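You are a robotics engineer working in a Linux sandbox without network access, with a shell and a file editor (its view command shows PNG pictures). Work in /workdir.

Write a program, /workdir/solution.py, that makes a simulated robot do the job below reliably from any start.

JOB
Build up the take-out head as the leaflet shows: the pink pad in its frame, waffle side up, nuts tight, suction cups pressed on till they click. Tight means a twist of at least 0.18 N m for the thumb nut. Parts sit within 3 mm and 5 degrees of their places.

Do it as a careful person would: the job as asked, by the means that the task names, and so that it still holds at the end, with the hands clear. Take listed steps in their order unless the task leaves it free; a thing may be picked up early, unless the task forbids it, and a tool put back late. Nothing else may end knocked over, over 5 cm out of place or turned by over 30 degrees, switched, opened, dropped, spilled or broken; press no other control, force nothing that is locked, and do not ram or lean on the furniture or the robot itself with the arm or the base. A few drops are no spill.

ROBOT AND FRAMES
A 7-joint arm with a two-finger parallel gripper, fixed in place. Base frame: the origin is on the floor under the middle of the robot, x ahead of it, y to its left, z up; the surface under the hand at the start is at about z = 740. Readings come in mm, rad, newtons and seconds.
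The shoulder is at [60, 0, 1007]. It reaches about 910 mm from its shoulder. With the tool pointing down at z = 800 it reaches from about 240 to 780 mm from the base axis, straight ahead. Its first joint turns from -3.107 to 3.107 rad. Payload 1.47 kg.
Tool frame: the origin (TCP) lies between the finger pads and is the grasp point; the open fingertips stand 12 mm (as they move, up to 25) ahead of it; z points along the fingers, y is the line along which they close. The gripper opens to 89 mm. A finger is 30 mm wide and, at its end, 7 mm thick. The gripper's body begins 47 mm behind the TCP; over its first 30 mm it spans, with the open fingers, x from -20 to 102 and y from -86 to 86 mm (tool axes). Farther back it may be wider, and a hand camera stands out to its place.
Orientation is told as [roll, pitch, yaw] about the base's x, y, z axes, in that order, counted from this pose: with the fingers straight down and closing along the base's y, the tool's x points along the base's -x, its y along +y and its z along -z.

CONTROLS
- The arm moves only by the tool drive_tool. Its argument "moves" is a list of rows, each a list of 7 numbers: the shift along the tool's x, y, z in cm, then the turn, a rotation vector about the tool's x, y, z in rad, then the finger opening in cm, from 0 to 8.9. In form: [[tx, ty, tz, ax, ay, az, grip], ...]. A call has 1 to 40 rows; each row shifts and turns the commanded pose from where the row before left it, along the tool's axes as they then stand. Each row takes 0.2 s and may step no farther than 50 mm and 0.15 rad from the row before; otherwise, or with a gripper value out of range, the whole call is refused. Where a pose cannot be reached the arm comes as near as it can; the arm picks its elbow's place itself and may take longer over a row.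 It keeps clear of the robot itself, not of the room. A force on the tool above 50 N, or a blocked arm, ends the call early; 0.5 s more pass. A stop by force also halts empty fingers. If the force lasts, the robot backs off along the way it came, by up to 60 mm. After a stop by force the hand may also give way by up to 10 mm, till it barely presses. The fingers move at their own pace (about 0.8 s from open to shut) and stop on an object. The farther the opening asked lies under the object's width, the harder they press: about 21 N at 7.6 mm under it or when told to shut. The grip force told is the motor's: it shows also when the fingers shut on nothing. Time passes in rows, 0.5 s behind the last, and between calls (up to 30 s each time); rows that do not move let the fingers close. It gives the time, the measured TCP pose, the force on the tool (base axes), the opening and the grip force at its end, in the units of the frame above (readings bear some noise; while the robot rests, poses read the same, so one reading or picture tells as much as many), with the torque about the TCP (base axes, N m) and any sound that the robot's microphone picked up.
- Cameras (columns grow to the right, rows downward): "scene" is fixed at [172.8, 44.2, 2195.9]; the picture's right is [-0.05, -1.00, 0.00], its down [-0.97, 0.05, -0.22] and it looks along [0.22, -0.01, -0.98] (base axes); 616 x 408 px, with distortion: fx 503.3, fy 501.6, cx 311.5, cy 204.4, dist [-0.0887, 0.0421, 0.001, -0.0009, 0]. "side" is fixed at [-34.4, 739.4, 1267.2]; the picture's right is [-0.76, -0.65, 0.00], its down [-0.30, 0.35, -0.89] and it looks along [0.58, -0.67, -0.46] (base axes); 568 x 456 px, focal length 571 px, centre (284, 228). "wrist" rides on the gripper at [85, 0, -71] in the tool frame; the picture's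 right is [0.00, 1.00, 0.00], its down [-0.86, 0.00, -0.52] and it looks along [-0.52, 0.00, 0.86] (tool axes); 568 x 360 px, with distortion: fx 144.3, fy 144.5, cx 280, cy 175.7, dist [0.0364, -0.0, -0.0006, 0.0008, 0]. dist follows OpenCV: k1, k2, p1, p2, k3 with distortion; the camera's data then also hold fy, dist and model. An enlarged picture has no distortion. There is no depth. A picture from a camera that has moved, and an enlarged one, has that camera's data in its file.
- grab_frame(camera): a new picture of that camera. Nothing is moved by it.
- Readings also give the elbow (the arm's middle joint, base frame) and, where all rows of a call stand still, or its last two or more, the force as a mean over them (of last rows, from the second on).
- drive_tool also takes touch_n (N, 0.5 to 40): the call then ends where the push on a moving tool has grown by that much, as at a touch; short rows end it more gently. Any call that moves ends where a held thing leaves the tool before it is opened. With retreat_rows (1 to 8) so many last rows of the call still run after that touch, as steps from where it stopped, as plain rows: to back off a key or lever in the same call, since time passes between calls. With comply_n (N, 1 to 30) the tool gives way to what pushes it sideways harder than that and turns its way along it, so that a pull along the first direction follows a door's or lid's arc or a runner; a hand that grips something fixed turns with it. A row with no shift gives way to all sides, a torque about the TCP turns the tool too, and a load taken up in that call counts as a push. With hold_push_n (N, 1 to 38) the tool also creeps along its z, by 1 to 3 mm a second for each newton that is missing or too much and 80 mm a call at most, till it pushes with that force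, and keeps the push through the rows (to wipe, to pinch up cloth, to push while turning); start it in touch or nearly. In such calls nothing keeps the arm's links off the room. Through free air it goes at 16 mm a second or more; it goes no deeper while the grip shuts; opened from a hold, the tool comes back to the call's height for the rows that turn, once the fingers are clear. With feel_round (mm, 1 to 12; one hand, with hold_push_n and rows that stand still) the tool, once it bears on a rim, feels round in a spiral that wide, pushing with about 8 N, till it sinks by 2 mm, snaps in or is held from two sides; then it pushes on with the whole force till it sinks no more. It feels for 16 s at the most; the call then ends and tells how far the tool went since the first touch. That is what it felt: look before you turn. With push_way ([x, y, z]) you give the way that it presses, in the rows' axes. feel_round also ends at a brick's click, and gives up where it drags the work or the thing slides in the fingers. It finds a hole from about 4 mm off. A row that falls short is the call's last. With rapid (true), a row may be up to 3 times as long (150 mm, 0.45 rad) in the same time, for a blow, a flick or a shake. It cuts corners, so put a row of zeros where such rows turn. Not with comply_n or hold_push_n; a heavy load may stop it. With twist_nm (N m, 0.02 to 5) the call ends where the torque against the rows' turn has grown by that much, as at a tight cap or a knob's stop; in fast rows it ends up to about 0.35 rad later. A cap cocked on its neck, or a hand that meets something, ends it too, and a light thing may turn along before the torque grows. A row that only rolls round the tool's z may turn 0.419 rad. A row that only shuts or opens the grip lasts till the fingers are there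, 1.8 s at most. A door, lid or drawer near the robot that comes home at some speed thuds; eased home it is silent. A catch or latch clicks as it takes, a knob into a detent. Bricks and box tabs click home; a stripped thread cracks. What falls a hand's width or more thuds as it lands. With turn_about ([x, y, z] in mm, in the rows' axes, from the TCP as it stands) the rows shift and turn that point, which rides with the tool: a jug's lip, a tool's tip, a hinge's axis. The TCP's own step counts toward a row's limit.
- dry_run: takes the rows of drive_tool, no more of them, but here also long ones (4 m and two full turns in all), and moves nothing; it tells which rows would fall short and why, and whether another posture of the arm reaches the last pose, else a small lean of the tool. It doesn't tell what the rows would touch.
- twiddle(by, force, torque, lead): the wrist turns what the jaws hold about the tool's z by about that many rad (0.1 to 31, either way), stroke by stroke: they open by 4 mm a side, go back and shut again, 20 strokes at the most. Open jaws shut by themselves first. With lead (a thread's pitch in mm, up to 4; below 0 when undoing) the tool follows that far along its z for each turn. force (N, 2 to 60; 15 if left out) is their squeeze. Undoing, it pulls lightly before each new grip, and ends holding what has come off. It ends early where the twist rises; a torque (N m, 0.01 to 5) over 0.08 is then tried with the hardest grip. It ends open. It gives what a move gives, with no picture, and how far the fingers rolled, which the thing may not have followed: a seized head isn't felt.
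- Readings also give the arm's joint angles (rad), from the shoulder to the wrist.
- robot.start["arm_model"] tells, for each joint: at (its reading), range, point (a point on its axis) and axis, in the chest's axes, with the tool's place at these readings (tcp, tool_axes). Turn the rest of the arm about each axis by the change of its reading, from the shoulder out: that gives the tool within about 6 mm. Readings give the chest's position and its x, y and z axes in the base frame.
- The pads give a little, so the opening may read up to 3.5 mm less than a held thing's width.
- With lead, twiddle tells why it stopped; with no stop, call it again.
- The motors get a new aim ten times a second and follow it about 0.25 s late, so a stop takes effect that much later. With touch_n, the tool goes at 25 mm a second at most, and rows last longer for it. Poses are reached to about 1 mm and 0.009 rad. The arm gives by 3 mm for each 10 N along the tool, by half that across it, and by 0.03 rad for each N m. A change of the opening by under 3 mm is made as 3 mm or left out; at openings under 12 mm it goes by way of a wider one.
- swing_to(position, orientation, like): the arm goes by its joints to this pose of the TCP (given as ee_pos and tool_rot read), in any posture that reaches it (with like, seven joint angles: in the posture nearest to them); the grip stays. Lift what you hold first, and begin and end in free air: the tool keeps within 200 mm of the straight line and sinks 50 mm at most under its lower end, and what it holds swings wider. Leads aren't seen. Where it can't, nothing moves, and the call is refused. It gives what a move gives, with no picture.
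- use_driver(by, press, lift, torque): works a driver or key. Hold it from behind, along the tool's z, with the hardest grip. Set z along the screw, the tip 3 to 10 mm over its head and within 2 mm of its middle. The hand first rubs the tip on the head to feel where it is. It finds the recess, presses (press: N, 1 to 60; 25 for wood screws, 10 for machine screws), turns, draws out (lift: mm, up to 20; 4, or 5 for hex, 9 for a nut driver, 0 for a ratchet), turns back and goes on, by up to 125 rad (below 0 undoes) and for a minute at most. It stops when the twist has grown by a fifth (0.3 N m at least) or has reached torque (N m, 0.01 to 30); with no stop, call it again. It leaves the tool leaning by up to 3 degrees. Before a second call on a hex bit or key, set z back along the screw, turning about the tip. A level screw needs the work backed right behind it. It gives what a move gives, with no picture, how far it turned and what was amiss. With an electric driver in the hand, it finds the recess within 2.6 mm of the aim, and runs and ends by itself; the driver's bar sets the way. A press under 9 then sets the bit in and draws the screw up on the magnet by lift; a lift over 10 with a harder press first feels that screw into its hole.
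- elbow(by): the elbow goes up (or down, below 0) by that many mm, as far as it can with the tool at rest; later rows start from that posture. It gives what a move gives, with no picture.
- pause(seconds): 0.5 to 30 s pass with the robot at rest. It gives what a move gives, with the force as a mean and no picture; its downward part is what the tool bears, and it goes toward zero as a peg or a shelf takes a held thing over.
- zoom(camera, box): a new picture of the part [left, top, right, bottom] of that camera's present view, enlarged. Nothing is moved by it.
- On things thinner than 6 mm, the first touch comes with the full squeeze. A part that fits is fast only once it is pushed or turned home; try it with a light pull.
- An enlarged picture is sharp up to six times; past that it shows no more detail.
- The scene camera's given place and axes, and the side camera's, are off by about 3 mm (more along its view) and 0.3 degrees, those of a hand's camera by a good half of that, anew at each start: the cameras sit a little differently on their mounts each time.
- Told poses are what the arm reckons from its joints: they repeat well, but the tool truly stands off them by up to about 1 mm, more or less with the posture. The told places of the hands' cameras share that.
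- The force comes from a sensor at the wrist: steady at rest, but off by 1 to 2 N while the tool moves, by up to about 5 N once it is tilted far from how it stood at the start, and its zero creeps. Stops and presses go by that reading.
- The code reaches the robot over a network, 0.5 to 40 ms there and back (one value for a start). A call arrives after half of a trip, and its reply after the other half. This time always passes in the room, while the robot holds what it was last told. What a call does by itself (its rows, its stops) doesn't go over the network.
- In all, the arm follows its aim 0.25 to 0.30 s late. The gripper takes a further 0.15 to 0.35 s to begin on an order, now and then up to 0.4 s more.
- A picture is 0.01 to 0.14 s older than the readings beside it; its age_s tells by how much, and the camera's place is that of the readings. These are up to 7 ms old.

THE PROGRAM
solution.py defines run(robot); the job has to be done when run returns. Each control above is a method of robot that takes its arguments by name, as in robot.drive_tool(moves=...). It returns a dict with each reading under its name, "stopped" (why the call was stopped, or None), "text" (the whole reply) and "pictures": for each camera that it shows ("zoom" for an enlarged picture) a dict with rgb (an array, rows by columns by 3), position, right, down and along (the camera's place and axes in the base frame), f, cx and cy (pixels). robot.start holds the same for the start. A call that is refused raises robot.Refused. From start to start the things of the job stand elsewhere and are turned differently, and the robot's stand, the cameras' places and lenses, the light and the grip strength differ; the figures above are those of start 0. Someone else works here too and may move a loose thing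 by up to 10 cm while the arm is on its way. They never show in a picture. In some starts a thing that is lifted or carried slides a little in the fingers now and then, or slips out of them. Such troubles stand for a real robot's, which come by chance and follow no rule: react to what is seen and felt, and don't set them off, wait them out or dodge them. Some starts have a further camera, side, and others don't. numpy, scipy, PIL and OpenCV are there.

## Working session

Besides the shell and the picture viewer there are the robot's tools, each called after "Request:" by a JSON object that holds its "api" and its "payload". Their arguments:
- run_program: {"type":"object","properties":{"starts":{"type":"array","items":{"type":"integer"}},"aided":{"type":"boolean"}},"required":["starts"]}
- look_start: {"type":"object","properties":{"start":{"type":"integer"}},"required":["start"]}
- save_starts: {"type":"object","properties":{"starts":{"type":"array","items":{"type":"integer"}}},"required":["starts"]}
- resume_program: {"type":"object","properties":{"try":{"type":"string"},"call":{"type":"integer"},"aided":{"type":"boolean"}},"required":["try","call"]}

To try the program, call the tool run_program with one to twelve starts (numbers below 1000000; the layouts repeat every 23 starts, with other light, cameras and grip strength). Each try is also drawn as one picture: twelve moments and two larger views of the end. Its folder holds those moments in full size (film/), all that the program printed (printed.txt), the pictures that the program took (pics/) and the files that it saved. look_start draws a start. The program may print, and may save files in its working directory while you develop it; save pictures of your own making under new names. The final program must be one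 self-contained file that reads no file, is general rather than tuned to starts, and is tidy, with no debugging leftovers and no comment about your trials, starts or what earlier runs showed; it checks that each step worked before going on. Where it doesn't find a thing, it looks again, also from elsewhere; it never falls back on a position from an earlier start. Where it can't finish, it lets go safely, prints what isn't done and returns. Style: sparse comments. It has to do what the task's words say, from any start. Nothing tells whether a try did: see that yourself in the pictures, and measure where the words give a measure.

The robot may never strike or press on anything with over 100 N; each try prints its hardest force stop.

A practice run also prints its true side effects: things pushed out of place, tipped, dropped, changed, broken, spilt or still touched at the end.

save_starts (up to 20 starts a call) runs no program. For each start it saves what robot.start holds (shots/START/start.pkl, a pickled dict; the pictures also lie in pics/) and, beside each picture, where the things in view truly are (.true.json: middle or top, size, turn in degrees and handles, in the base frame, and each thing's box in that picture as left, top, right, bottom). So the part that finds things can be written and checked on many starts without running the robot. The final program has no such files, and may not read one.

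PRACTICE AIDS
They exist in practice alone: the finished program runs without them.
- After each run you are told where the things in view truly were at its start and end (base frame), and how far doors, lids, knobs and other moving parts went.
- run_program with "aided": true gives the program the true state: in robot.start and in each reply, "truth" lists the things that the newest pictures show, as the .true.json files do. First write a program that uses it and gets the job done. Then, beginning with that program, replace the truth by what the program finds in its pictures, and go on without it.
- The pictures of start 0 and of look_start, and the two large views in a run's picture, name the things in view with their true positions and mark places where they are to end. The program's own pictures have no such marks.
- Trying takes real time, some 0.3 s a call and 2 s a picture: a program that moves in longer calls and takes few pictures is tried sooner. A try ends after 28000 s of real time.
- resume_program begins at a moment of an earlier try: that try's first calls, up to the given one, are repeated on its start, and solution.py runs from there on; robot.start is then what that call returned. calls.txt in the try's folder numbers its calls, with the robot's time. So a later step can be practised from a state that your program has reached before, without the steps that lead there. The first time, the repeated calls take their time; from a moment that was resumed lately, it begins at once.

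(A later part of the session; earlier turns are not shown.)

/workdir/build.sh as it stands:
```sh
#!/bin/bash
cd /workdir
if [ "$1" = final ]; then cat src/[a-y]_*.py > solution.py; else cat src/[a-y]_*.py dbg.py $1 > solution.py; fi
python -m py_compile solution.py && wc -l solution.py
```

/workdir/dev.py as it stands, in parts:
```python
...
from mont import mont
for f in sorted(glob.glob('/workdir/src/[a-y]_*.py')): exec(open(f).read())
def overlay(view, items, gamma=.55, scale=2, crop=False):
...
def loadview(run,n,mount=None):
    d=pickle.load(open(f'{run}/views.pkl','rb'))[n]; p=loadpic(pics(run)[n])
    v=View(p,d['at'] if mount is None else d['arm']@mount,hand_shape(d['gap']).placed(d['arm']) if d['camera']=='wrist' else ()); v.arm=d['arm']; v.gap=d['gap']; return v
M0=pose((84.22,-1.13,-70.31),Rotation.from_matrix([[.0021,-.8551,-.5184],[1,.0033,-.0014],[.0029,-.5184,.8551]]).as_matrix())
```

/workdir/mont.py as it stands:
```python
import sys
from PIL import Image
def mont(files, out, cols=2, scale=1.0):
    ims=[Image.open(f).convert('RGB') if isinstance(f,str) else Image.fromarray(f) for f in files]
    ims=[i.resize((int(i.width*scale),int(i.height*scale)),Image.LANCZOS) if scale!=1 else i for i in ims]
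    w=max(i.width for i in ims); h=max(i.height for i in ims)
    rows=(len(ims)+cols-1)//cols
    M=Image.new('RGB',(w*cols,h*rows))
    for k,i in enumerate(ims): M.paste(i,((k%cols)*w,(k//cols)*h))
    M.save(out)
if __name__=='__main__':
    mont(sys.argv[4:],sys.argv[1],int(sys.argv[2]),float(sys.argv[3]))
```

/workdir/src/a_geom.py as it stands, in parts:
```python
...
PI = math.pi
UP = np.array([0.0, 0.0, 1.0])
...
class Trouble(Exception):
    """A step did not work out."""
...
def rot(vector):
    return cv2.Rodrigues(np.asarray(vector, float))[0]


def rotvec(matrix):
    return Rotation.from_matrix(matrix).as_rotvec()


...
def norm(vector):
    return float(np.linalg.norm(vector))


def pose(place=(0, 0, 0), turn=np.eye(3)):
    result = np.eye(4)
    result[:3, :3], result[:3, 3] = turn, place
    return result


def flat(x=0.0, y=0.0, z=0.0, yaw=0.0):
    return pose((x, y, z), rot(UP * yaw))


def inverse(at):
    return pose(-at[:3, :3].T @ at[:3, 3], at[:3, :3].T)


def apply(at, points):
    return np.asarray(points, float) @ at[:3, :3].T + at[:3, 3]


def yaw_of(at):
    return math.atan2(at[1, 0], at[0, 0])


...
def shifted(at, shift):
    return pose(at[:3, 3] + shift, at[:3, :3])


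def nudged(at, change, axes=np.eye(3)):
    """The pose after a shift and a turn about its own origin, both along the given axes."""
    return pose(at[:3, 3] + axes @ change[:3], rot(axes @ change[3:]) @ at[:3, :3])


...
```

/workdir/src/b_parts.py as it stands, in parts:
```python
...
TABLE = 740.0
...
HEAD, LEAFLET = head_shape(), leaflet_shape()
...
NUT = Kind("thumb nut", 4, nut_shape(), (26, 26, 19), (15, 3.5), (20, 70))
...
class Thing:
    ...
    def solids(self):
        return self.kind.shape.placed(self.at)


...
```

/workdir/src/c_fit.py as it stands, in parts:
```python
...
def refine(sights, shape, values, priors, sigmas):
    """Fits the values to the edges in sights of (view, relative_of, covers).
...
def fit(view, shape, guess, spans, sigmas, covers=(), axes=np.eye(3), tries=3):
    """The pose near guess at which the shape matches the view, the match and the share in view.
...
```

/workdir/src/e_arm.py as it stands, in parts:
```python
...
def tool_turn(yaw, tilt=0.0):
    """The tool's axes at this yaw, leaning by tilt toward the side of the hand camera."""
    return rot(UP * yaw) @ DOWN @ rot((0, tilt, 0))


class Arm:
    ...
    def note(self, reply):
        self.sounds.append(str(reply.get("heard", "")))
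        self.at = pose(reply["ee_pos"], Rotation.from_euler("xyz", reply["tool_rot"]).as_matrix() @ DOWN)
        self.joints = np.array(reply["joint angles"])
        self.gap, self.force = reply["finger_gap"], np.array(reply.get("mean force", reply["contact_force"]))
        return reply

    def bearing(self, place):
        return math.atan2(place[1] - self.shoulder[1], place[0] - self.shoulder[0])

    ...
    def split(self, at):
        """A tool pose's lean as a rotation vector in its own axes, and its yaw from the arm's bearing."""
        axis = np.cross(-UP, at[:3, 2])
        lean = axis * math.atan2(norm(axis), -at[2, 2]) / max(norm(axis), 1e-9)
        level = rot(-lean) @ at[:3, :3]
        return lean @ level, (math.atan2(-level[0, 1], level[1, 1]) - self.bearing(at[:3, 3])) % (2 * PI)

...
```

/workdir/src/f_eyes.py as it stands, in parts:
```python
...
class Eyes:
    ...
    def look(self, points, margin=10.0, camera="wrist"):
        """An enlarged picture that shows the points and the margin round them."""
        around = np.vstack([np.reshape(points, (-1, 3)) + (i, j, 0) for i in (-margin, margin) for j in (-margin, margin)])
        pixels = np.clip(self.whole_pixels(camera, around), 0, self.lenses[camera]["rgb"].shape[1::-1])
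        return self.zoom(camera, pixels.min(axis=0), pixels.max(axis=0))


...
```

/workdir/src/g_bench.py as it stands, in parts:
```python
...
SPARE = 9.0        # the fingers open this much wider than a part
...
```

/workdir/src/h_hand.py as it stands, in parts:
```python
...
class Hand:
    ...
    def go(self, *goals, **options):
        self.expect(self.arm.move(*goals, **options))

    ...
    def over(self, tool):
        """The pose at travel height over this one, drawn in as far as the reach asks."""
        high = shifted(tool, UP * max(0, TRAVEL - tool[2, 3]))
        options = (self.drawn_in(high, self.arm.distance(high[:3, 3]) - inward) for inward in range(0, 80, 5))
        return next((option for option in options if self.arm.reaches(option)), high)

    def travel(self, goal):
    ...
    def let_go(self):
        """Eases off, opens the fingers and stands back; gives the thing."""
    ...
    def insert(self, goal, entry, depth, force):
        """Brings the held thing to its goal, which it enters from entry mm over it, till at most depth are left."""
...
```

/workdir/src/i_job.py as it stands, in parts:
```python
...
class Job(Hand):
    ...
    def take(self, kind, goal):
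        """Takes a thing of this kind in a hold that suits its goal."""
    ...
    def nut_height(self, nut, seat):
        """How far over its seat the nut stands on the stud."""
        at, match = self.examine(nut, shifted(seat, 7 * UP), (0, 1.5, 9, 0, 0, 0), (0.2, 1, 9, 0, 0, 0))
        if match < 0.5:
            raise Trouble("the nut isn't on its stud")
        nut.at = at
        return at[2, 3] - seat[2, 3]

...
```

```bash
cd /workdir && cat > ed.py <<'E'
"""usage: python ed.py <<EOF   with blocks:  @@ file / old / == / new"""
import sys
cur=None; blocks=[]
for line in sys.stdin.read().split('\n'):
    if line.startswith('@@ '): cur=[line[3:].strip(),[],None]; blocks.append(cur)
    elif line=='==': cur[2]=[]
    elif cur: (cur[1] if cur[2] is None else cur[2]).append(line)
if blocks and blocks[-1][2] and blocks[-1][2][-1]=='': blocks[-1][2].pop()
files={}
for f,old,new in blocks:
    p='/workdir/'+f if '.' in f else [x for x in __import__('glob').glob('/workdir/src/*.py') if f in x.split('/')[-1]][0]
    s=files.get(p) or open(p).read(); old='\n'.join(old); new='\n'.join(new)
    if '\n...\n' in old:
        a,b=old.split('\n...\n'); assert s.count(a)==1,(f,s.count(a),a); i=s.index(a); j=len(s.rstrip('\n')) if b=='EOF' else s.index(b,i+len(a))+len(b); s=s[:i]+new+s[j:]
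    else:
        assert s.count(old)==1,(f,s.count(old),old); s=s.replace(old,new)
    files[p]=s
for p,s in files.items(): open(p,'w').write(s)
print('edited',len(blocks))
E
python ed.py <<'E'
@@ eyes
    def calibrate(self, views, head):
...
EOF
==
    def calibrate(self, views, head):
        """Fits the hand camera's place on the hand, and the head's pose, to views of the head."""
        tools = [view.at @ inverse(self.mount) for view in views]
        fits = [fit(view, HEAD, head, (16, 16, 0, 0, 0, 0.03), (10, 10, 0.1, 0, 0, 0.03)) for view in views]
        good = [(tool, at) for tool, (at, match, _) in zip(tools, fits) if match > 0.55]
        if len(good) < 4:
            raise Trouble("the head doesn't match its pictures")
        rates = np.vstack([np.c_[np.eye(2), -tool[:2, :2]] for tool, _ in good])
        x, y, *offset = np.linalg.lstsq(rates, np.concatenate([at[:2, 3] for _, at in good]), rcond=None)[0]
        head, mount = flat(x, y, TABLE, np.median([yaw_of(at) for _, at in good])), shifted(self.mount, (*offset, 0))

        def head_at(values):
            return nudged(head, np.r_[values[:3], 0, 0, values[3]])

        def sight(view, tool):
            return view, lambda values: inverse(tool @ nudged(mount, values[4:])) @ head_at(values), ()

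        sights, values = list(map(sight, views, tools)), np.zeros(10)
        for _ in range(2):
            values = refine(sights, HEAD, values, np.zeros(10), (2, 2, 0.3, 0.01, *[1.5] * 3, *[0.004] * 3))[0]
        self.mount = nudged(mount, values[4:])
        return head_at(values)
@@ e_arm
    def swing(self, goal):
...
EOF
==
    def raise_elbow(self):
        """The tool stands truest with the elbow straight up."""
        if abs(self.joints[2]) > 0.2:
            self.note(self.robot.elbow(by=150))
@@ e_arm
        self.gap, self.force = reply["finger_gap"]
==
        self.joints = np.array(reply["joint angles"])
        self.gap, self.force = reply["finger_gap"]
@@ hand
        self.go(*goals, goal, step=32 if self.thing else 45, still=2)
==
        self.go(*goals, step=32 if self.thing else 45)
        self.arm.raise_elbow()
        self.go(goal, step=25, still=2)
@@ hand
        """The thing's pose near this one, as the hand camera sees it now, and how well it matches."""
...
self.bench.solids(thing))
==
        """The thing's pose near this one, as the hand camera sees it now, and how well it matches.

        Spans and sigmas count away from the camera, across its view and upward.
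        """
        view = self.eyes.look(apply(at, thing.kind.corners), margin)
        scale, axes = np.r_[np.ones(5), not thing.kind.round], rot(UP * (yaw_of(view.at) - PI / 2))
        at, match, share = fit(view, thing.kind.shape, at, spans * scale, sigmas * scale, self.bench.solids(thing), axes)
@@ job
            tool = self.over(pose(place, tool_turn(arm.bearing(place) + yaw)))
...
        bench.head = eyes.calibrate(shots, bench.head)
==
            self.travel(self.over(pose(place, tool_turn(arm.bearing(place) + yaw))))
            shots.append(eyes.look(corners, 8))
        bench.head = eyes.calibrate(shots, rough)
@@ job
    def lay(self, kind, goal, entry):
==
    def already_at(self, kind, goal):
        """The thing that an earlier attempt left over this goal, if any."""
        return next((thing for thing in self.bench.loose if thing.kind is kind
                     and norm((thing.at - goal)[:2, 3]) < 4 and thing.at[2, 3] > goal[2, 3] - 4), None)

    def lay(self, kind, goal, entry):
@@ job
(0, 0, 9, 0, 0, 0), (0.3, 0.3, 9, 0, 0, 0))
==
(0, 1.5, 9, 0, 0, 0), (0.2, 1, 9, 0, 0, 0))
@@ job
        self.take(NUT, seat)
...
        self.go(shifted(arc[0], height * UP), step=5, touch_n=5)
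==
        nut = self.already_at(NUT, seat)
        if nut is None:
            self.take(NUT, seat)
            self.insert(seat, entry, entry - 2.5, 3.0)
            nut = self.let_go()
        arc, step = self.arc(nut, seat)
        arm.opening = NUT.width + SPARE
        self.travel(shifted(arc[len(arc) // 2], 35 * UP))
        height = self.nut_height(nut, seat)
        self.go(shifted(arc[0], 35 * UP))
        self.go(shifted(arc[0], height * UP), step=5, touch_n=5)
@@ parts
POCKET = 9.0 
==
POCKET = 8.4 
E
cat > t11.py <<'E'
from dev import *
for run in ('runs/012_start0','runs/013_start0'):
    vs=[loadview(run,n) for n in range(10,16)]
    e=Eyes.__new__(Eyes); e.mount=inverse(vs[0].arm)@vs[0].at; print('told',e.mount[:3,3].round(2),(rotvec(e.mount[:3,:3])*100).round(2))
    h=e.calibrate(vs,flat(625,23,740,1.57)); print(h[:3,3].round(2),yaw_of(h),e.mount[:3,3].round(2),(rotvec(e.mount[:3,:3])*100).round(2))
    for p in ((0,0,25),(0,0,70)): print((apply(e.mount@inverse(M0),p)-p).round(2))
E
python t11.py; ./build.sh; grep -E "MOUNT|IN_HAND|HAS_SLID|^INSERT" runs/013_start0/log.txt | cut -c1-130 | head -60
```

```text
edited 10
told [ 84.3    1.29 -70.  ] [-42.48 -42.53 152.98]
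[619.33  20.79 739.98] 1.5670966755856768 [ 83.85  -0.89 -70.7 ] [-42.24 -42.72 153.08]
[-0.08 -0.12 -0.13]
[ 0.06 -0.09 -0.13]
told [ 84.3    1.29 -70.  ] [-42.48 -42.53 152.98]
[619.47  20.74 739.97] 1.5668036317437506 [ 83.96  -0.93 -70.63] [-42.28 -42.73 153.13]
[-0.01 -0.16 -0.09]
[ 0.12 -0.12 -0.09]
1465 solution.py
MOUNT [84.85, 1.54, -71.28] [-42.11, -43.56, 152.99]
IN_HAND [0.0 0.0 23.4 y0.000 l0.002] -> ([0.0 1.5 23.4 y0.000 l0.002] 0.82)
INSERT [617.6 20.8 771.7 y1.566 l0.000] 40.8 1.6 6.0
IN_HAND [0.0 1.5 23.4 y0.000 l0.002] -> ([1.1 2.7 23.4 y0.000 l0.002] 0.4)
HAS_SLID -> True
IN_HAND [-0.1 0.0 24.3 y-0.000 l0.002] -> ([-0.4 1.5 24.3 y0.000 l0.002] 0.85)
INSERT [617.6 20.8 771.7 y1.566 l0.000] 40.8 1.6 6.0
IN_HAND [-0.4 1.5 24.3 y0.000 l0.002] -> ([-0.3 1.6 24.3 y0.000 l0.002] 0.82)
HAS_SLID -> False
IN_HAND [-0.3 0.0 30.9 y3.142 l0.004] -> ([-0.2 1.2 30.9 y-3.142 l0.004] 0.61)
INSERT [616.9 19.2 780.7 y1.566 l0.000] 5 1.6 6.0
IN_HAND [-0.2 1.2 30.9 y-3.142 l0.004] -> ([-0.2 1.9 30.9 y-3.142 l0.004] 0.67)
HAS_SLID -> True
IN_HAND [0.4 0.0 31.1 y3.142 l0.002] -> ([0.1 1.1 31.1 y-3.142 l0.002] 0.62)
INSERT [616.9 19.2 780.7 y1.566 l0.000] 5 1.6 6.0
IN_HAND [0.1 1.1 31.1 y-3.142 l0.002] -> ([0.1 1.9 31.1 y-3.142 l0.002] 0.68)
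HAS_SLID -> True
IN_HAND [0.2 0.0 30.9 y3.142 l0.002] -> ([0.3 1.1 30.9 y-3.142 l0.002] 0.64)
INSERT [616.9 19.2 780.7 y1.566 l0.000] 5 1.6 6.0
IN_HAND [0.3 1.1 30.9 y-3.142 l0.002] -> ([0.3 1.9 30.9 y-3.142 l0.002] 0.67)
HAS_SLID -> True
IN_HAND [-0.1 0.0 31.0 y3.142 l0.000] -> ([-0.6 1.2 31.0 y-3.142 l0.000] 0.6)
INSERT [616.9 19.2 780.7 y1.566 l0.000] 5 1.6 6.0
IN_HAND [-0.6 1.2 31.0 y-3.142 l0.000] -> ([-0.5 1.7 31.0 y-3.142 l0.000] 0.58)
HAS_SLID -> False
IN_HAND [-0.2 0.0 24.5 y-3.142 l0.002] -> ([0.1 1.6 24.5 y-3.142 l0.002] 0.86)
INSERT [617.6 20.8 783.7 y1.566 l0.000] 28.8 1.6 6.0
IN_HAND [0.1 1.6 24.5 y-3.142 l0.002] -> ([0.1 1.7 24.5 y-3.142 l0.002] 0.96)
HAS_SLID -> False
IN_HAND [-0.4 0.0 36.1 y-3.142 l0.006] -> ([-0.3 1.4 36.1 y3.142 l0.006] 0.72)
INSERT [617.3 -32.2 797.7 y1.566 l0.000] 14.8 12.3 3.0
IN_HAND [-0.3 1.4 36.1 y3.142 l0.006] -> ([-0.2 1.5 36.1 y-3.142 l0.006] 0.72)
HAS_SLID -> False
IN_HAND [0.2 0.0 36.9 y0.000 l0.002] -> ([-0.3 1.0 36.9 y0.000 l0.002] 0.37)
IN_HAND [0.3 0.0 35.9 y-0.000 l0.010] -> ([-0.2 0.9 35.9 y-0.000 l0.010] 0.42)
INSERT [617.3 -32.2 797.7 y1.566 l0.000] 14.8 12.3 3.0
IN_HAND [-0.2 0.9 35.9 y-0.000 l0.010] -> ([0.4 1.6 35.9 y-0.000 l0.010] 0.7)
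HAS_SLID -> True
IN_HAND [0.3 0.0 35.2 y0.000 l0.003] -> ([1.0 1.1 35.2 y0.000 l0.003] 0.34)
INSERT [617.3 -32.2 797.7 y1.566 l0.000] 14.8 12.3 3.0
IN_HAND [1.0 1.1 35.2 y0.000 l0.003] -> ([0.7 1.6 35.2 y-0.000 l0.003] 0.76)
HAS_SLID -> False
IN_HAND [0.2 0.0 35.9 y0.000 l0.002] -> ([-0.3 0.7 35.9 y0.000 l0.002] 0.43)
INSERT [617.3 -32.2 797.7 y1.566 l0.000] 14.8 12.3 3.0
IN_HAND [-0.3 0.7 35.9 y0.000 l0.002] -> ([0.2 1.6 35.9 y0.000 l0.002] 0.79)
HAS_SLID -> True
IN_HAND [0.1 0.0 36.6 y0.000 l0.004] -> ([-0.6 0.7 36.6 y0.000 l0.004] 0.39)
INSERT [617.3 -32.2 797.7 y1.566 l0.000] 14.8 12.3 3.0
IN_HAND [-0.6 0.7 36.6 y0.000 l0.004] -> ([0.1 1.5 36.6 y0.000 l0.004] 0.67)
HAS_SLID -> True
IN_HAND [-0.3 0.0 36.9 y-0.000 l0.002] -> ([-0.9 0.8 36.9 y-0.000 l0.002] 0.44)
INSERT [617.3 -32.2 797.7 y1.566 l0.000] 14.8 12.3 3.0
IN_HAND [-0.9 0.8 36.9 y-0.000 l0.002] -> ([-0.3 1.6 36.9 y0.000 l0.002] 0.75)
HAS_SLID -> True
IN_HAND [0.6 0.0 36.3 y0.000 l0.004] -> ([0.5 1.3 36.3 y-0.000 l0.004] 0.45)
INSERT [617.3 -32.2 797.7 y1.566 l0.000] 14.8 12.3 3.0
IN_HAND [0.5 1.3 36.3 y-0.000 l0.004] -> ([0.3 1.6 36.3 y-0.000 l0.004] 0.78)
HAS_SLID -> False
```

```bash
cd /workdir && ls && wc -l src/*.py && cat build.sh
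```

```text
__pycache__
ba.py
ba2.py
build.sh
dbg.py
dev.py
ed.py
exp.py
explib.py
mont.py
ortho_test.py
pics
runs
shots
solution.py
src
start0
t1.py
t10.py
t11.py
t2.py
t3.py
t4.py
t5.py
t6.py
t7.py
t8.py
t9.py
tmp
  167 src/a_geom.py
  124 src/b_parts.py
  175 src/c_fit.py
  100 src/d_find.py
  126 src/e_arm.py
   58 src/f_eyes.py
  138 src/g_bench.py
  289 src/h_hand.py
  228 src/i_job.py
 1405 total
#!/bin/bash
cd /workdir
if [ "$1" = final ]; then cat src/[a-y]_*.py > solution.py; else cat src/[a-y]_*.py dbg.py $1 > solution.py; fi
python -m py_compile solution.py && wc -l solution.py
```

```bash
cd /workdir && cat src/a_geom.py src/b_parts.py
```

```text
"""Builds up the take-out head: plate, pad, frame, two nuts, two arms, two nuts, four cups.

Lengths are in mm and angles in rad. Poses are 4 x 4 matrices in the robot's base frame.
"""
import functools
import itertools
import math

import cv2
import numpy as np
from scipy import ndimage
from scipy.spatial.transform import Rotation

PI = math.pi
UP = np.array([0.0, 0.0, 1.0])
DOWN = np.diag([-1.0, 1.0, -1.0])


class Trouble(Exception):
    """A step did not work out."""


# ---------------------------------------------------------------- geometry

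def rot(vector):
    return cv2.Rodrigues(np.asarray(vector, float))[0]


def rotvec(matrix):
    return Rotation.from_matrix(matrix).as_rotvec()


def wrap(angle, period=2 * PI):
    return (angle + period / 2) % period - period / 2


def norm(vector):
    return float(np.linalg.norm(vector))


def pose(place=(0, 0, 0), turn=np.eye(3)):
    result = np.eye(4)
    result[:3, :3], result[:3, 3] = turn, place
    return result


def flat(x=0.0, y=0.0, z=0.0, yaw=0.0):
    return pose((x, y, z), rot(UP * yaw))


def inverse(at):
    return pose(-at[:3, :3].T @ at[:3, 3], at[:3, :3].T)


def apply(at, points):
    return np.asarray(points, float) @ at[:3, :3].T + at[:3, 3]


def yaw_of(at):
    return math.atan2(at[1, 0], at[0, 0])


def levelled(at):
    return flat(*at[:3, 3], yaw_of(at))


def heading(angle):
    return np.array([math.cos(angle), math.sin(angle), 0.0])


def lean_of(at):
    return math.acos(np.clip(at[2, 2], -1, 1))


def shifted(at, shift):
    return pose(at[:3, 3] + shift, at[:3, :3])


def nudged(at, change, axes=np.eye(3)):
    """The pose after a shift and a turn about its own origin, both along the given axes."""
    return pose(at[:3, 3] + axes @ change[:3], rot(axes @ change[3:]) @ at[:3, :3])


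class Shape:
    """A thing as points on its edges, to match with pictures, and as convex solids."""

    def __init__(self, step=2.0):
        self.step = step
        self.points, self.tangents = np.zeros((0, 3)), np.zeros((0, 3))
        self.solids, self.posts = [], []

    def add(self, points, tangents):
        self.points = np.vstack([self.points, points])
        self.tangents = np.vstack([self.tangents, np.broadcast_to(tangents, points.shape)])
        return self

    def line(self, start, end):
        start, way = np.array(start, float), np.subtract(end, start)
        count = max(1, round(norm(way) / self.step))
        return self.add(start + np.outer((np.arange(count) + 0.5) / count, way), way / norm(way))

    def outline(self, length, width, z, x=0.0, y=0.0):
        corners = [(x + i * length / 2, y + j * width / 2, z) for i, j in ((1, 1), (-1, 1), (-1, -1), (1, -1))]
        for k in range(4):
            self.line(corners[k - 1], corners[k])
        return self

    def circle(self, radius, z, x=0.0, y=0.0):
        angles = np.linspace(0, 2 * PI, max(20, round(2 * PI * radius / self.step)), endpoint=False)
        c, s = np.cos(angles), np.sin(angles)
        return self.add(np.c_[x + radius * c, y + radius * s, 0 * c + z], np.c_[-s, c, 0 * c])

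    def block(self, length, width, low, high, x=0.0, y=0.0):
        limits = [x + length / 2, y + width / 2, high, length / 2 - x, width / 2 - y, -low]
        self.solids.append((np.vstack([np.eye(3), -np.eye(3)]), np.array(limits)))
        return self

    def box(self, length, width, low, high, x=0.0, y=0.0):
        for i, j in itertools.product((-0.5, 0.5), repeat=2):
            self.line((x + i * length, y + j * width, low), (x + i * length, y + j * width, high))
        self.outline(length, width, low, x, y).outline(length, width, high, x, y)
        return self.block(length, width, low, high, x, y)

    def drum(self, radius, low, high, x=0.0, y=0.0):
        angles = np.arange(16) * PI / 8
        sides = np.c_[np.cos(angles), np.sin(angles), 0 * angles]
        limits = np.r_[sides @ (x, y, 0) + radius * math.cos(PI / 16), high, -low]
        self.solids.append((np.vstack([sides, UP, -UP]), limits))
        return self

    def post(self, radius, low, high, x=0.0, y=0.0):
        self.posts.append((radius, low, high, x, y))
        return self.drum(radius, low, high, x, y)

    def edges(self, eye):
        """The edge points and their directions, with the posts' outlines as seen from eye."""
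        seen = Shape(self.step).add(self.points, self.tangents)
        for radius, low, high, x, y in self.posts:
            away = math.hypot(eye[0] - x, eye[1] - y)
            if away > 2 * radius:
                for side in (-1, 1):
                    angle = math.atan2(eye[1] - y, eye[0] - x) + side * math.acos(radius / away)
                    foot = (x + radius * math.cos(angle), y + radius * math.sin(angle))
                    seen.line((*foot, low), (*foot, high))
        return seen.points, seen.tangents

    def placed(self, at):
        """The solids with the thing at this pose."""
        turned = [(sides @ at[:3, :3].T, limits) for sides, limits in self.solids]
        return [(sides, limits + sides @ at[:3, 3]) for sides, limits in turned]


def hidden(points, eye, solids):
    """Which of the points have one of the solids between them and the eye."""
    result = np.zeros(len(points), bool)
    for sides, limits in solids:
        room, rate = limits - 0.15 - points @ sides.T, (eye - points) @ sides.T
        share = room / np.where(np.abs(rate) < 1e-9, 1e-9, rate)
        enter = np.where(rate < 0, share, 0).max(axis=1)
        result |= enter < np.minimum(np.where(rate >= 0, share, 1).min(axis=1), 1)
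    return result


def clearance(points, solids):
    """The least distance of the points from the solids; below zero inside."""
    return min(((points @ sides.T - limits).max(axis=1).min() for sides, limits in solids), default=1e3)


# ---------------------------------------------------------------- the things

TABLE = 740.0
DECK, GROOVE = 32.2, 28.3            # heights of the head's plate and of its grooves over the table
INNER, OUTER, FITTING = 53.0, 108.0, 48.2   # the studs and an arm's fittings, from the middle
INNER_TIP, OUTER_TIP = 73.0, 56.8
POCKET = 8.4                         # height of the pocket's floor in the backing plate
SHOULDER, NIPPLE = 30.0, 38.0        # where a cup sits on an arm's fitting, and the fitting's tip
PITCH = 1.0


def head_shape():
    shape = Shape(3.0).outline(194.2, 55.8, DECK).outline(256, 55.8, 21.4).outline(129.5, 109.5, 7.7)
    shape.block(256, 55.8, 21.4, GROOVE).block(194.2, 55.8, 21.4, DECK).block(129.5, 109.5, 0, 7.7).drum(20, 0, 22)
    for side in (-1, 1):
        shape.outline(9.3, 55.8, DECK, side * 123.3).block(9.3, 55.8, 21.4, DECK, side * 123.3)
        shape.outline(21.5, 55.8, GROOVE, side * OUTER)
    shape.step = 1.6
    for side, (x, foot, tip) in itertools.product((-1, 1), ((INNER, DECK, INNER_TIP), (OUTER, GROOVE, OUTER_TIP))):
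        shape.post(2.9, foot, tip - 1, side * x).circle(1.9, tip, side * x)
    return shape


def slab_shape(height, length, width):
    shape = Shape().box(127.9, 55.3, 0, height).outline(length, width, height)
    return shape.circle(3.6, height, -INNER).circle(3.6, height, INNER)


def pad_shape():
    shape = Shape().outline(65.8, 44.1, 22.4).outline(65.8, 44.1, 1.7).outline(63.5, 41.5, 26)
    shape.block(65.8, 44.1, 1.7, 22.4).block(63.5, 41.5, 0, 26)
    shape.step = 4.0
    for i, j in itertools.product(range(8), range(5)):
        shape.outline(5.3, 5.5, 26, (i - 3.5) * 7.65, (j - 2) * 7.85)
    return shape


def arm_shape():
    shape = Shape().box(119.5, 19.4, 0, 14).circle(3.6, 14)
    for x in (-FITTING, FITTING):
        corners = [(x + 7.2 * math.cos(k * PI / 3), 7.2 * math.sin(k * PI / 3), 29.8) for k in range(6)]
        for k in range(6):
            shape.line(corners[k - 1], corners[k])
        shape.drum(6.4, 14, 29.8, x).post(3.4, 29.8, 36.5, x).circle(2.0, 37.8, x)
    return shape


def nut_shape():
    shape = Shape(1.1).post(12.9, 8.8, 18).post(9, 0, 8.8).drum(12, 18, 19)
    return shape.circle(12.9, 18.2).circle(12.9, 8.8).circle(3.27, 19).circle(9, 0)


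def cup_shape():
    shape = Shape(1.1).circle(13.5, 21.3).drum(13.5, 20.7, 21.3).circle(12.5, 12.3).drum(12.5, 11.3, 12.3)
    return shape.post(7.85, 0, 8).drum(8, 8, 21).circle(7.85, 0)


def leaflet_shape():
    sheet = Shape(7.0).outline(420, 301, 0, 0, 154).outline(403, 262, 0, 0, 142).outline(403, 87.5, 0, 0, 142)
    sheet.outline(201.5, 175, 0, 0, 185.5).line((0, 11, 0), (0, 273, 0)).outline(72.5, 61, 0, 101, 49)
    lean = rot((PI / 3, 0, 0))
    shape = Shape().add(sheet.points @ lean.T, sheet.tangents @ lean.T).block(420, 170, -10, 265, 0, 80)
    sides, limits = shape.solids.pop()
    shape.solids.append((np.vstack([sides, lean[:, 2]]), np.r_[limits, 0]))
    return shape


class Kind:
    """A kind of loose part. Hues are in degrees; grip is the height at which the fingers touch it
    and how far their tips reach past that."""

    def __init__(self, name, count, shape, size, grip, hues=None):
        self.name, self.count, self.shape, self.grip, self.hues = name, count, shape, grip, hues
        self.length, self.width, self.height = size
        self.round = self.length == self.width
        self.turns = np.arange(24) * PI / 12 if self.round else (0, PI)
        self.corners = np.array(list(itertools.product((-0.5, 0.5), (-0.5, 0.5), (0, 1)))) * size


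HEAD, LEAFLET = head_shape(), leaflet_shape()
PLATE = Kind("backing plate", 1, slab_shape(12, 67.2, 45.1), (128, 55.6, 12), (7.5, 5), (205, 265))
PAD = Kind("pad", 1, pad_shape(), (66, 44, 26), (15, 8), (310, 368))
FRAME = Kind("pad frame", 1, slab_shape(14, 67.4, 45.8), (128, 55.6, 14), (8.5, 6))
ARM = Kind("cup arm", 2, arm_shape(), (120, 20, 38), (10, 4))
NUT = Kind("thumb nut", 4, nut_shape(), (26, 26, 19), (15, 3.5), (20, 70))
CUP = Kind("suction cup", 4, cup_shape(), (27, 27, 21.5), (16, 12), (115, 180))
KINDS = (PLATE, PAD, NUT, CUP, FRAME, ARM)


class Thing:
    def __init__(self, kind, at):
        self.kind, self.at, self.failures = kind, at, 0

    def middle(self):
        return apply(self.at, UP * self.kind.height / 2)

    def solids(self):
        return self.kind.shape.placed(self.at)


def fingertip(gap):
    """How far the fingertips stand ahead of the TCP at this opening."""
    return math.sqrt(57 ** 2 - (gap - 17) ** 2 / 4) - 32


def hand_shape(gap):
    """What the hand hides from its own camera, in the tool's axes."""
    shape, tip = Shape().block(76, 110, -200, -80), fingertip(gap)
    for side, (low, high, thick) in itertools.product((-1, 1), ((0, 20, 10), (20, 40, 15), (40, 110, 42))):
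        shape.block(33, thick, tip - high, tip - low + 1, 0, side * (gap + thick - 2) / 2)
    return shape


@functools.lru_cache(64)
def hand_points(gap):
    """Points all over the fingers, the body, the camera and the wrist, in the tool's axes."""
    profile = ((0, 7), (8, 8.5), (16, 10), (24, 11), (32, 13), (42, 20), (50, 28), (58, 36), (65, 42), (95, 42))
    points = [(x, side * (gap / 2 + share * thick), fingertip(gap) - height) for height, thick in profile
              for x in np.linspace(-15.5, 15.5, 5) for share in (0, 1) for side in (-1, 1)]
    points += itertools.product((-20, 10, 40, 70, 102), (-26, 0, 26), (-47, -77))
    points += itertools.product((60, 112), (-26, 26), (-105,))
    points += [(55 * math.cos(a), 60 * math.sin(a), -z) for a in np.arange(12) * PI / 6 for z in range(90, 340, 40)]
    return np.array(points)
```

```bash
cd /workdir && cat src/e_arm.py src/f_eyes.py
```

```text
# ---------------------------------------------------------------- moving the arm

def tool_turn(yaw, tilt=0.0):
    """The tool's axes at this yaw, leaning by tilt toward the side of the hand camera."""
    return rot(UP * yaw) @ DOWN @ rot((0, tilt, 0))


class Arm:
    def __init__(self, robot):
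        self.robot = robot
        model, chest = robot.start["arm_model"], np.array(robot.start["chest position"])
        self.zero = np.array(model["at"])
        self.low, self.high = np.array(model["range"]).T
        self.pivots, self.axes = np.array(model["point"]) + chest, np.array(model["axis"])
        self.tool = pose(np.array(model["tcp"]) + chest, Rotation.from_matrix(np.array(model["tool_axes"]).T).as_matrix())
        self.shoulder = self.pivots[0]
        self.sounds = []
        self.note(robot.start)
        self.aim, self.opening = self.at, min(self.gap, 89.0)

    def note(self, reply):
        self.sounds.append(str(reply.get("heard", "")))
        self.at = pose(reply["ee_pos"], Rotation.from_euler("xyz", reply["tool_rot"]).as_matrix() @ DOWN)
        self.joints = np.array(reply["joint angles"])
        self.gap, self.force = reply["finger_gap"], np.array(reply.get("mean force", reply["contact_force"]))
        return reply

    def bearing(self, place):
        return math.atan2(place[1] - self.shoulder[1], place[0] - self.shoulder[0])

    def distance(self, place):
        return norm(place[:2] - self.shoulder[:2])

    def forward(self, joints):
        total, pivots, axes = np.eye(4), [], []
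        for change, pivot, axis in zip(joints - self.zero, self.pivots, self.axes):
            pivots.append(apply(total, pivot))
            axes.append(total[:3, :3] @ axis)
            turn = rot(axis * change)
            total = total @ pose(pivot - turn @ pivot, turn)
        return total @ self.tool, np.array(pivots), np.array(axes)

    def joints_for(self, goal, spare=0.12):
        """The joint angles that reach the pose with the elbow up, or None."""
        joints = np.array([self.bearing(goal[:3, 3]), 0.5, 0, 1.6, 0, 1.0, PI - self.split(goal)[1]])
        free = [0, 1, 3, 4, 5, 6]
        for _ in range(25):
            at, pivots, axes = self.forward(joints)
            error = np.r_[(goal[:3, 3] - at[:3, 3]) / 300, rotvec(goal[:3, :3] @ at[:3, :3].T)]
            if np.abs(error).max() < 1e-3:
                within = (joints > self.low + spare).all() and (joints < self.high - spare).all()
                return joints if within and joints[3] > 0.5 and joints[5] > 0.15 else None
            rates = np.vstack([np.cross(axes, at[:3, 3] - pivots).T / 300, axes.T])[:, free]
            step = np.linalg.solve(rates.T @ rates + 1e-4 * np.eye(6), rates.T @ error)
            joints[free] += step * min(1.0, 0.4 / np.abs(step).max())
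        return None

    def reaches(self, *goals):
        return all(self.joints_for(goal) is not None for goal in goals)

    def split(self, at):
        """A tool pose's lean as a rotation vector in its own axes, and its yaw from the arm's bearing."""
        axis = np.cross(-UP, at[:3, 2])
        lean = axis * math.atan2(norm(axis), -at[2, 2]) / max(norm(axis), 1e-9)
        level = rot(-lean) @ at[:3, :3]
        return lean @ level, (math.atan2(-level[0, 1], level[1, 1]) - self.bearing(at[:3, 3])) % (2 * PI)

    def path(self, start, goal, step=45.0):
        """Poses along a straight line; the wrist turns the way that its range allows."""
        (lean, yaw), (last_lean, last_yaw) = self.split(start), self.split(goal)
        here, there = start[:3, 3], goal[:3, 3]
        sweep = self.bearing(there) - self.bearing(here)
        turn = math.hypot(abs(last_yaw - yaw + sweep) + 0.3 * abs(sweep), norm(last_lean - lean))
        count = max(1, math.ceil(norm(there - here) / step), math.ceil(turn / 0.13))
        poses = []
        for share in np.arange(1, count + 1) / count:
            place = here + share * (there - here)
            level = tool_turn(yaw + share * (last_yaw - yaw) + self.bearing(place))
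            poses.append(pose(place, level @ rot(lean + share * (last_lean - lean))))
        return poses

    def drive(self, poses, still=0, **options):
        """Runs through the poses; gives why the arm stopped early, or None."""
        poses = [self.aim] + list(poses)
        poses += poses[-1:] * still
        steps = [inverse(a) @ b for a, b in zip(poses, poses[1:])]
        rows = [np.r_[s[:3, 3] / 10, rotvec(s[:3, :3]), self.opening / 10].round(7).tolist() for s in steps]
        for first in range(0, len(rows), 40):
            stop = self.note(self.robot.drive_tool(moves=rows[first:first + 40], **options))["stopped"]
            goal = poses[min(first + 40, len(rows))]
            error = np.r_[self.at[:3, 3] - goal[:3, 3], rotvec(self.at[:3, :3] @ goal[:3, :3].T)]
            if stop and "row's line" in stop:
                way = goal[:3, 3] - poses[first][:3, 3]
                self.aim = shifted(goal, way * (error[:3] @ way) / max(way @ way, 1e-9))
            elif stop or norm(error[:3]) > 6 + 0.4 * norm(self.force) or norm(error[3:]) > 0.04:
                self.aim, stop = self.at, stop or "fell short"
            elif norm(self.force) < 3:
                self.aim = nudged(goal, error * (0.8 if norm(goal[:3, 3] - poses[first][:3, 3]) > 100 else 0.35))
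            else:
                self.aim = goal
            if stop:
                return stop
        return None

    def route(self, goals, step=45.0):
        poses = [self.aim]
        for goal in goals:
            poses += self.path(poses[-1], goal, step)
        return poses[1:]

    def move(self, *goals, step=45.0, still=0, **options):
        return self.drive(self.route(goals, step), still, **options)

    def shift(self, way, **options):
        return self.move(shifted(self.aim, way), **options)

    def grip(self, opening):
        self.opening = float(np.clip(opening, 0, 89))
        self.drive([], still=2)

    def raise_elbow(self):
        """The tool stands truest with the elbow straight up."""
        if abs(self.joints[2]) > 0.2:
            self.note(self.robot.elbow(by=150))


# ---------------------------------------------------------------- the cameras

class Eyes:
    def __init__(self, robot, arm):
        self.robot, self.arm = robot, arm
        self.lenses = robot.start["pictures"]
        self.mount = inverse(arm.at) @ camera_pose(self.lenses["wrist"])
        self.scene = camera_pose(self.lenses["scene"])

    def camera(self, name):
        return self.arm.at @ self.mount if name == "wrist" else self.scene

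    def whole_pixels(self, camera, points):
        """Where the points lie in a camera's whole picture."""
        lens = self.lenses[camera]
        seen = apply(inverse(self.camera(camera)), points)
        seen[:, 2] = np.maximum(seen[:, 2], 0.4 * np.linalg.norm(seen[:, :2], axis=1))
        inner = np.array([[lens["f"], 0, lens["cx"]], [0, lens.get("fy", lens["f"]), lens["cy"]], [0, 0, 1]])
        return cv2.projectPoints(seen, np.zeros(3), np.zeros(3), inner, np.array(lens.get("dist", np.zeros(5)), float))[0][:, 0]

    def zoom(self, camera, low, high):
        size = np.array(self.lenses[camera]["rgb"].shape[1::-1], float)
        half = size / 2 * np.clip(((high - low) / size).max(), 1 / 6, 0.98)
        middle = np.clip((low + high) / 2, half, size - half)
        reply = self.robot.zoom(camera=camera, box=[*(middle - half).tolist(), *(middle + half).tolist()])
        covers = hand_shape(self.arm.gap).placed(self.arm.at) if camera == "wrist" else ()
        return View(reply["pictures"]["zoom"], self.camera(camera), covers)

    def look(self, points, margin=10.0, camera="wrist"):
        """An enlarged picture that shows the points and the margin round them."""
        around = np.vstack([np.reshape(points, (-1, 3)) + (i, j, 0) for i in (-margin, margin) for j in (-margin, margin)])
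        pixels = np.clip(self.whole_pixels(camera, around), 0, self.lenses[camera]["rgb"].shape[1::-1])
        return self.zoom(camera, pixels.min(axis=0), pixels.max(axis=0))


    def calibrate(self, views, head):
        """Fits the hand camera's place on the hand, and the head's pose, to views of the head."""
        tools = [view.at @ inverse(self.mount) for view in views]
        fits = [fit(view, HEAD, head, (16, 16, 0, 0, 0, 0.03), (10, 10, 0.1, 0, 0, 0.03)) for view in views]
        good = [(tool, at) for tool, (at, match, _) in zip(tools, fits) if match > 0.55]
        if len(good) < 4:
            raise Trouble("the head doesn't match its pictures")
        rates = np.vstack([np.c_[np.eye(2), -tool[:2, :2]] for tool, _ in good])
        x, y, *offset = np.linalg.lstsq(rates, np.concatenate([at[:2, 3] for _, at in good]), rcond=None)[0]
        head, mount = flat(x, y, TABLE, np.median([yaw_of(at) for _, at in good])), shifted(self.mount, (*offset, 0))

        def head_at(values):
            return nudged(head, np.r_[values[:3], 0, 0, values[3]])

        def sight(view, tool):
            return view, lambda values: inverse(tool @ nudged(mount, values[4:])) @ head_at(values), ()

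        sights, values = list(map(sight, views, tools)), np.zeros(10)
        for _ in range(2):
            values = refine(sights, HEAD, values, np.zeros(10), (2, 2, 0.3, 0.01, *[1.5] * 3, *[0.004] * 3))[0]
        self.mount = nudged(mount, values[4:])
        return head_at(values)
```

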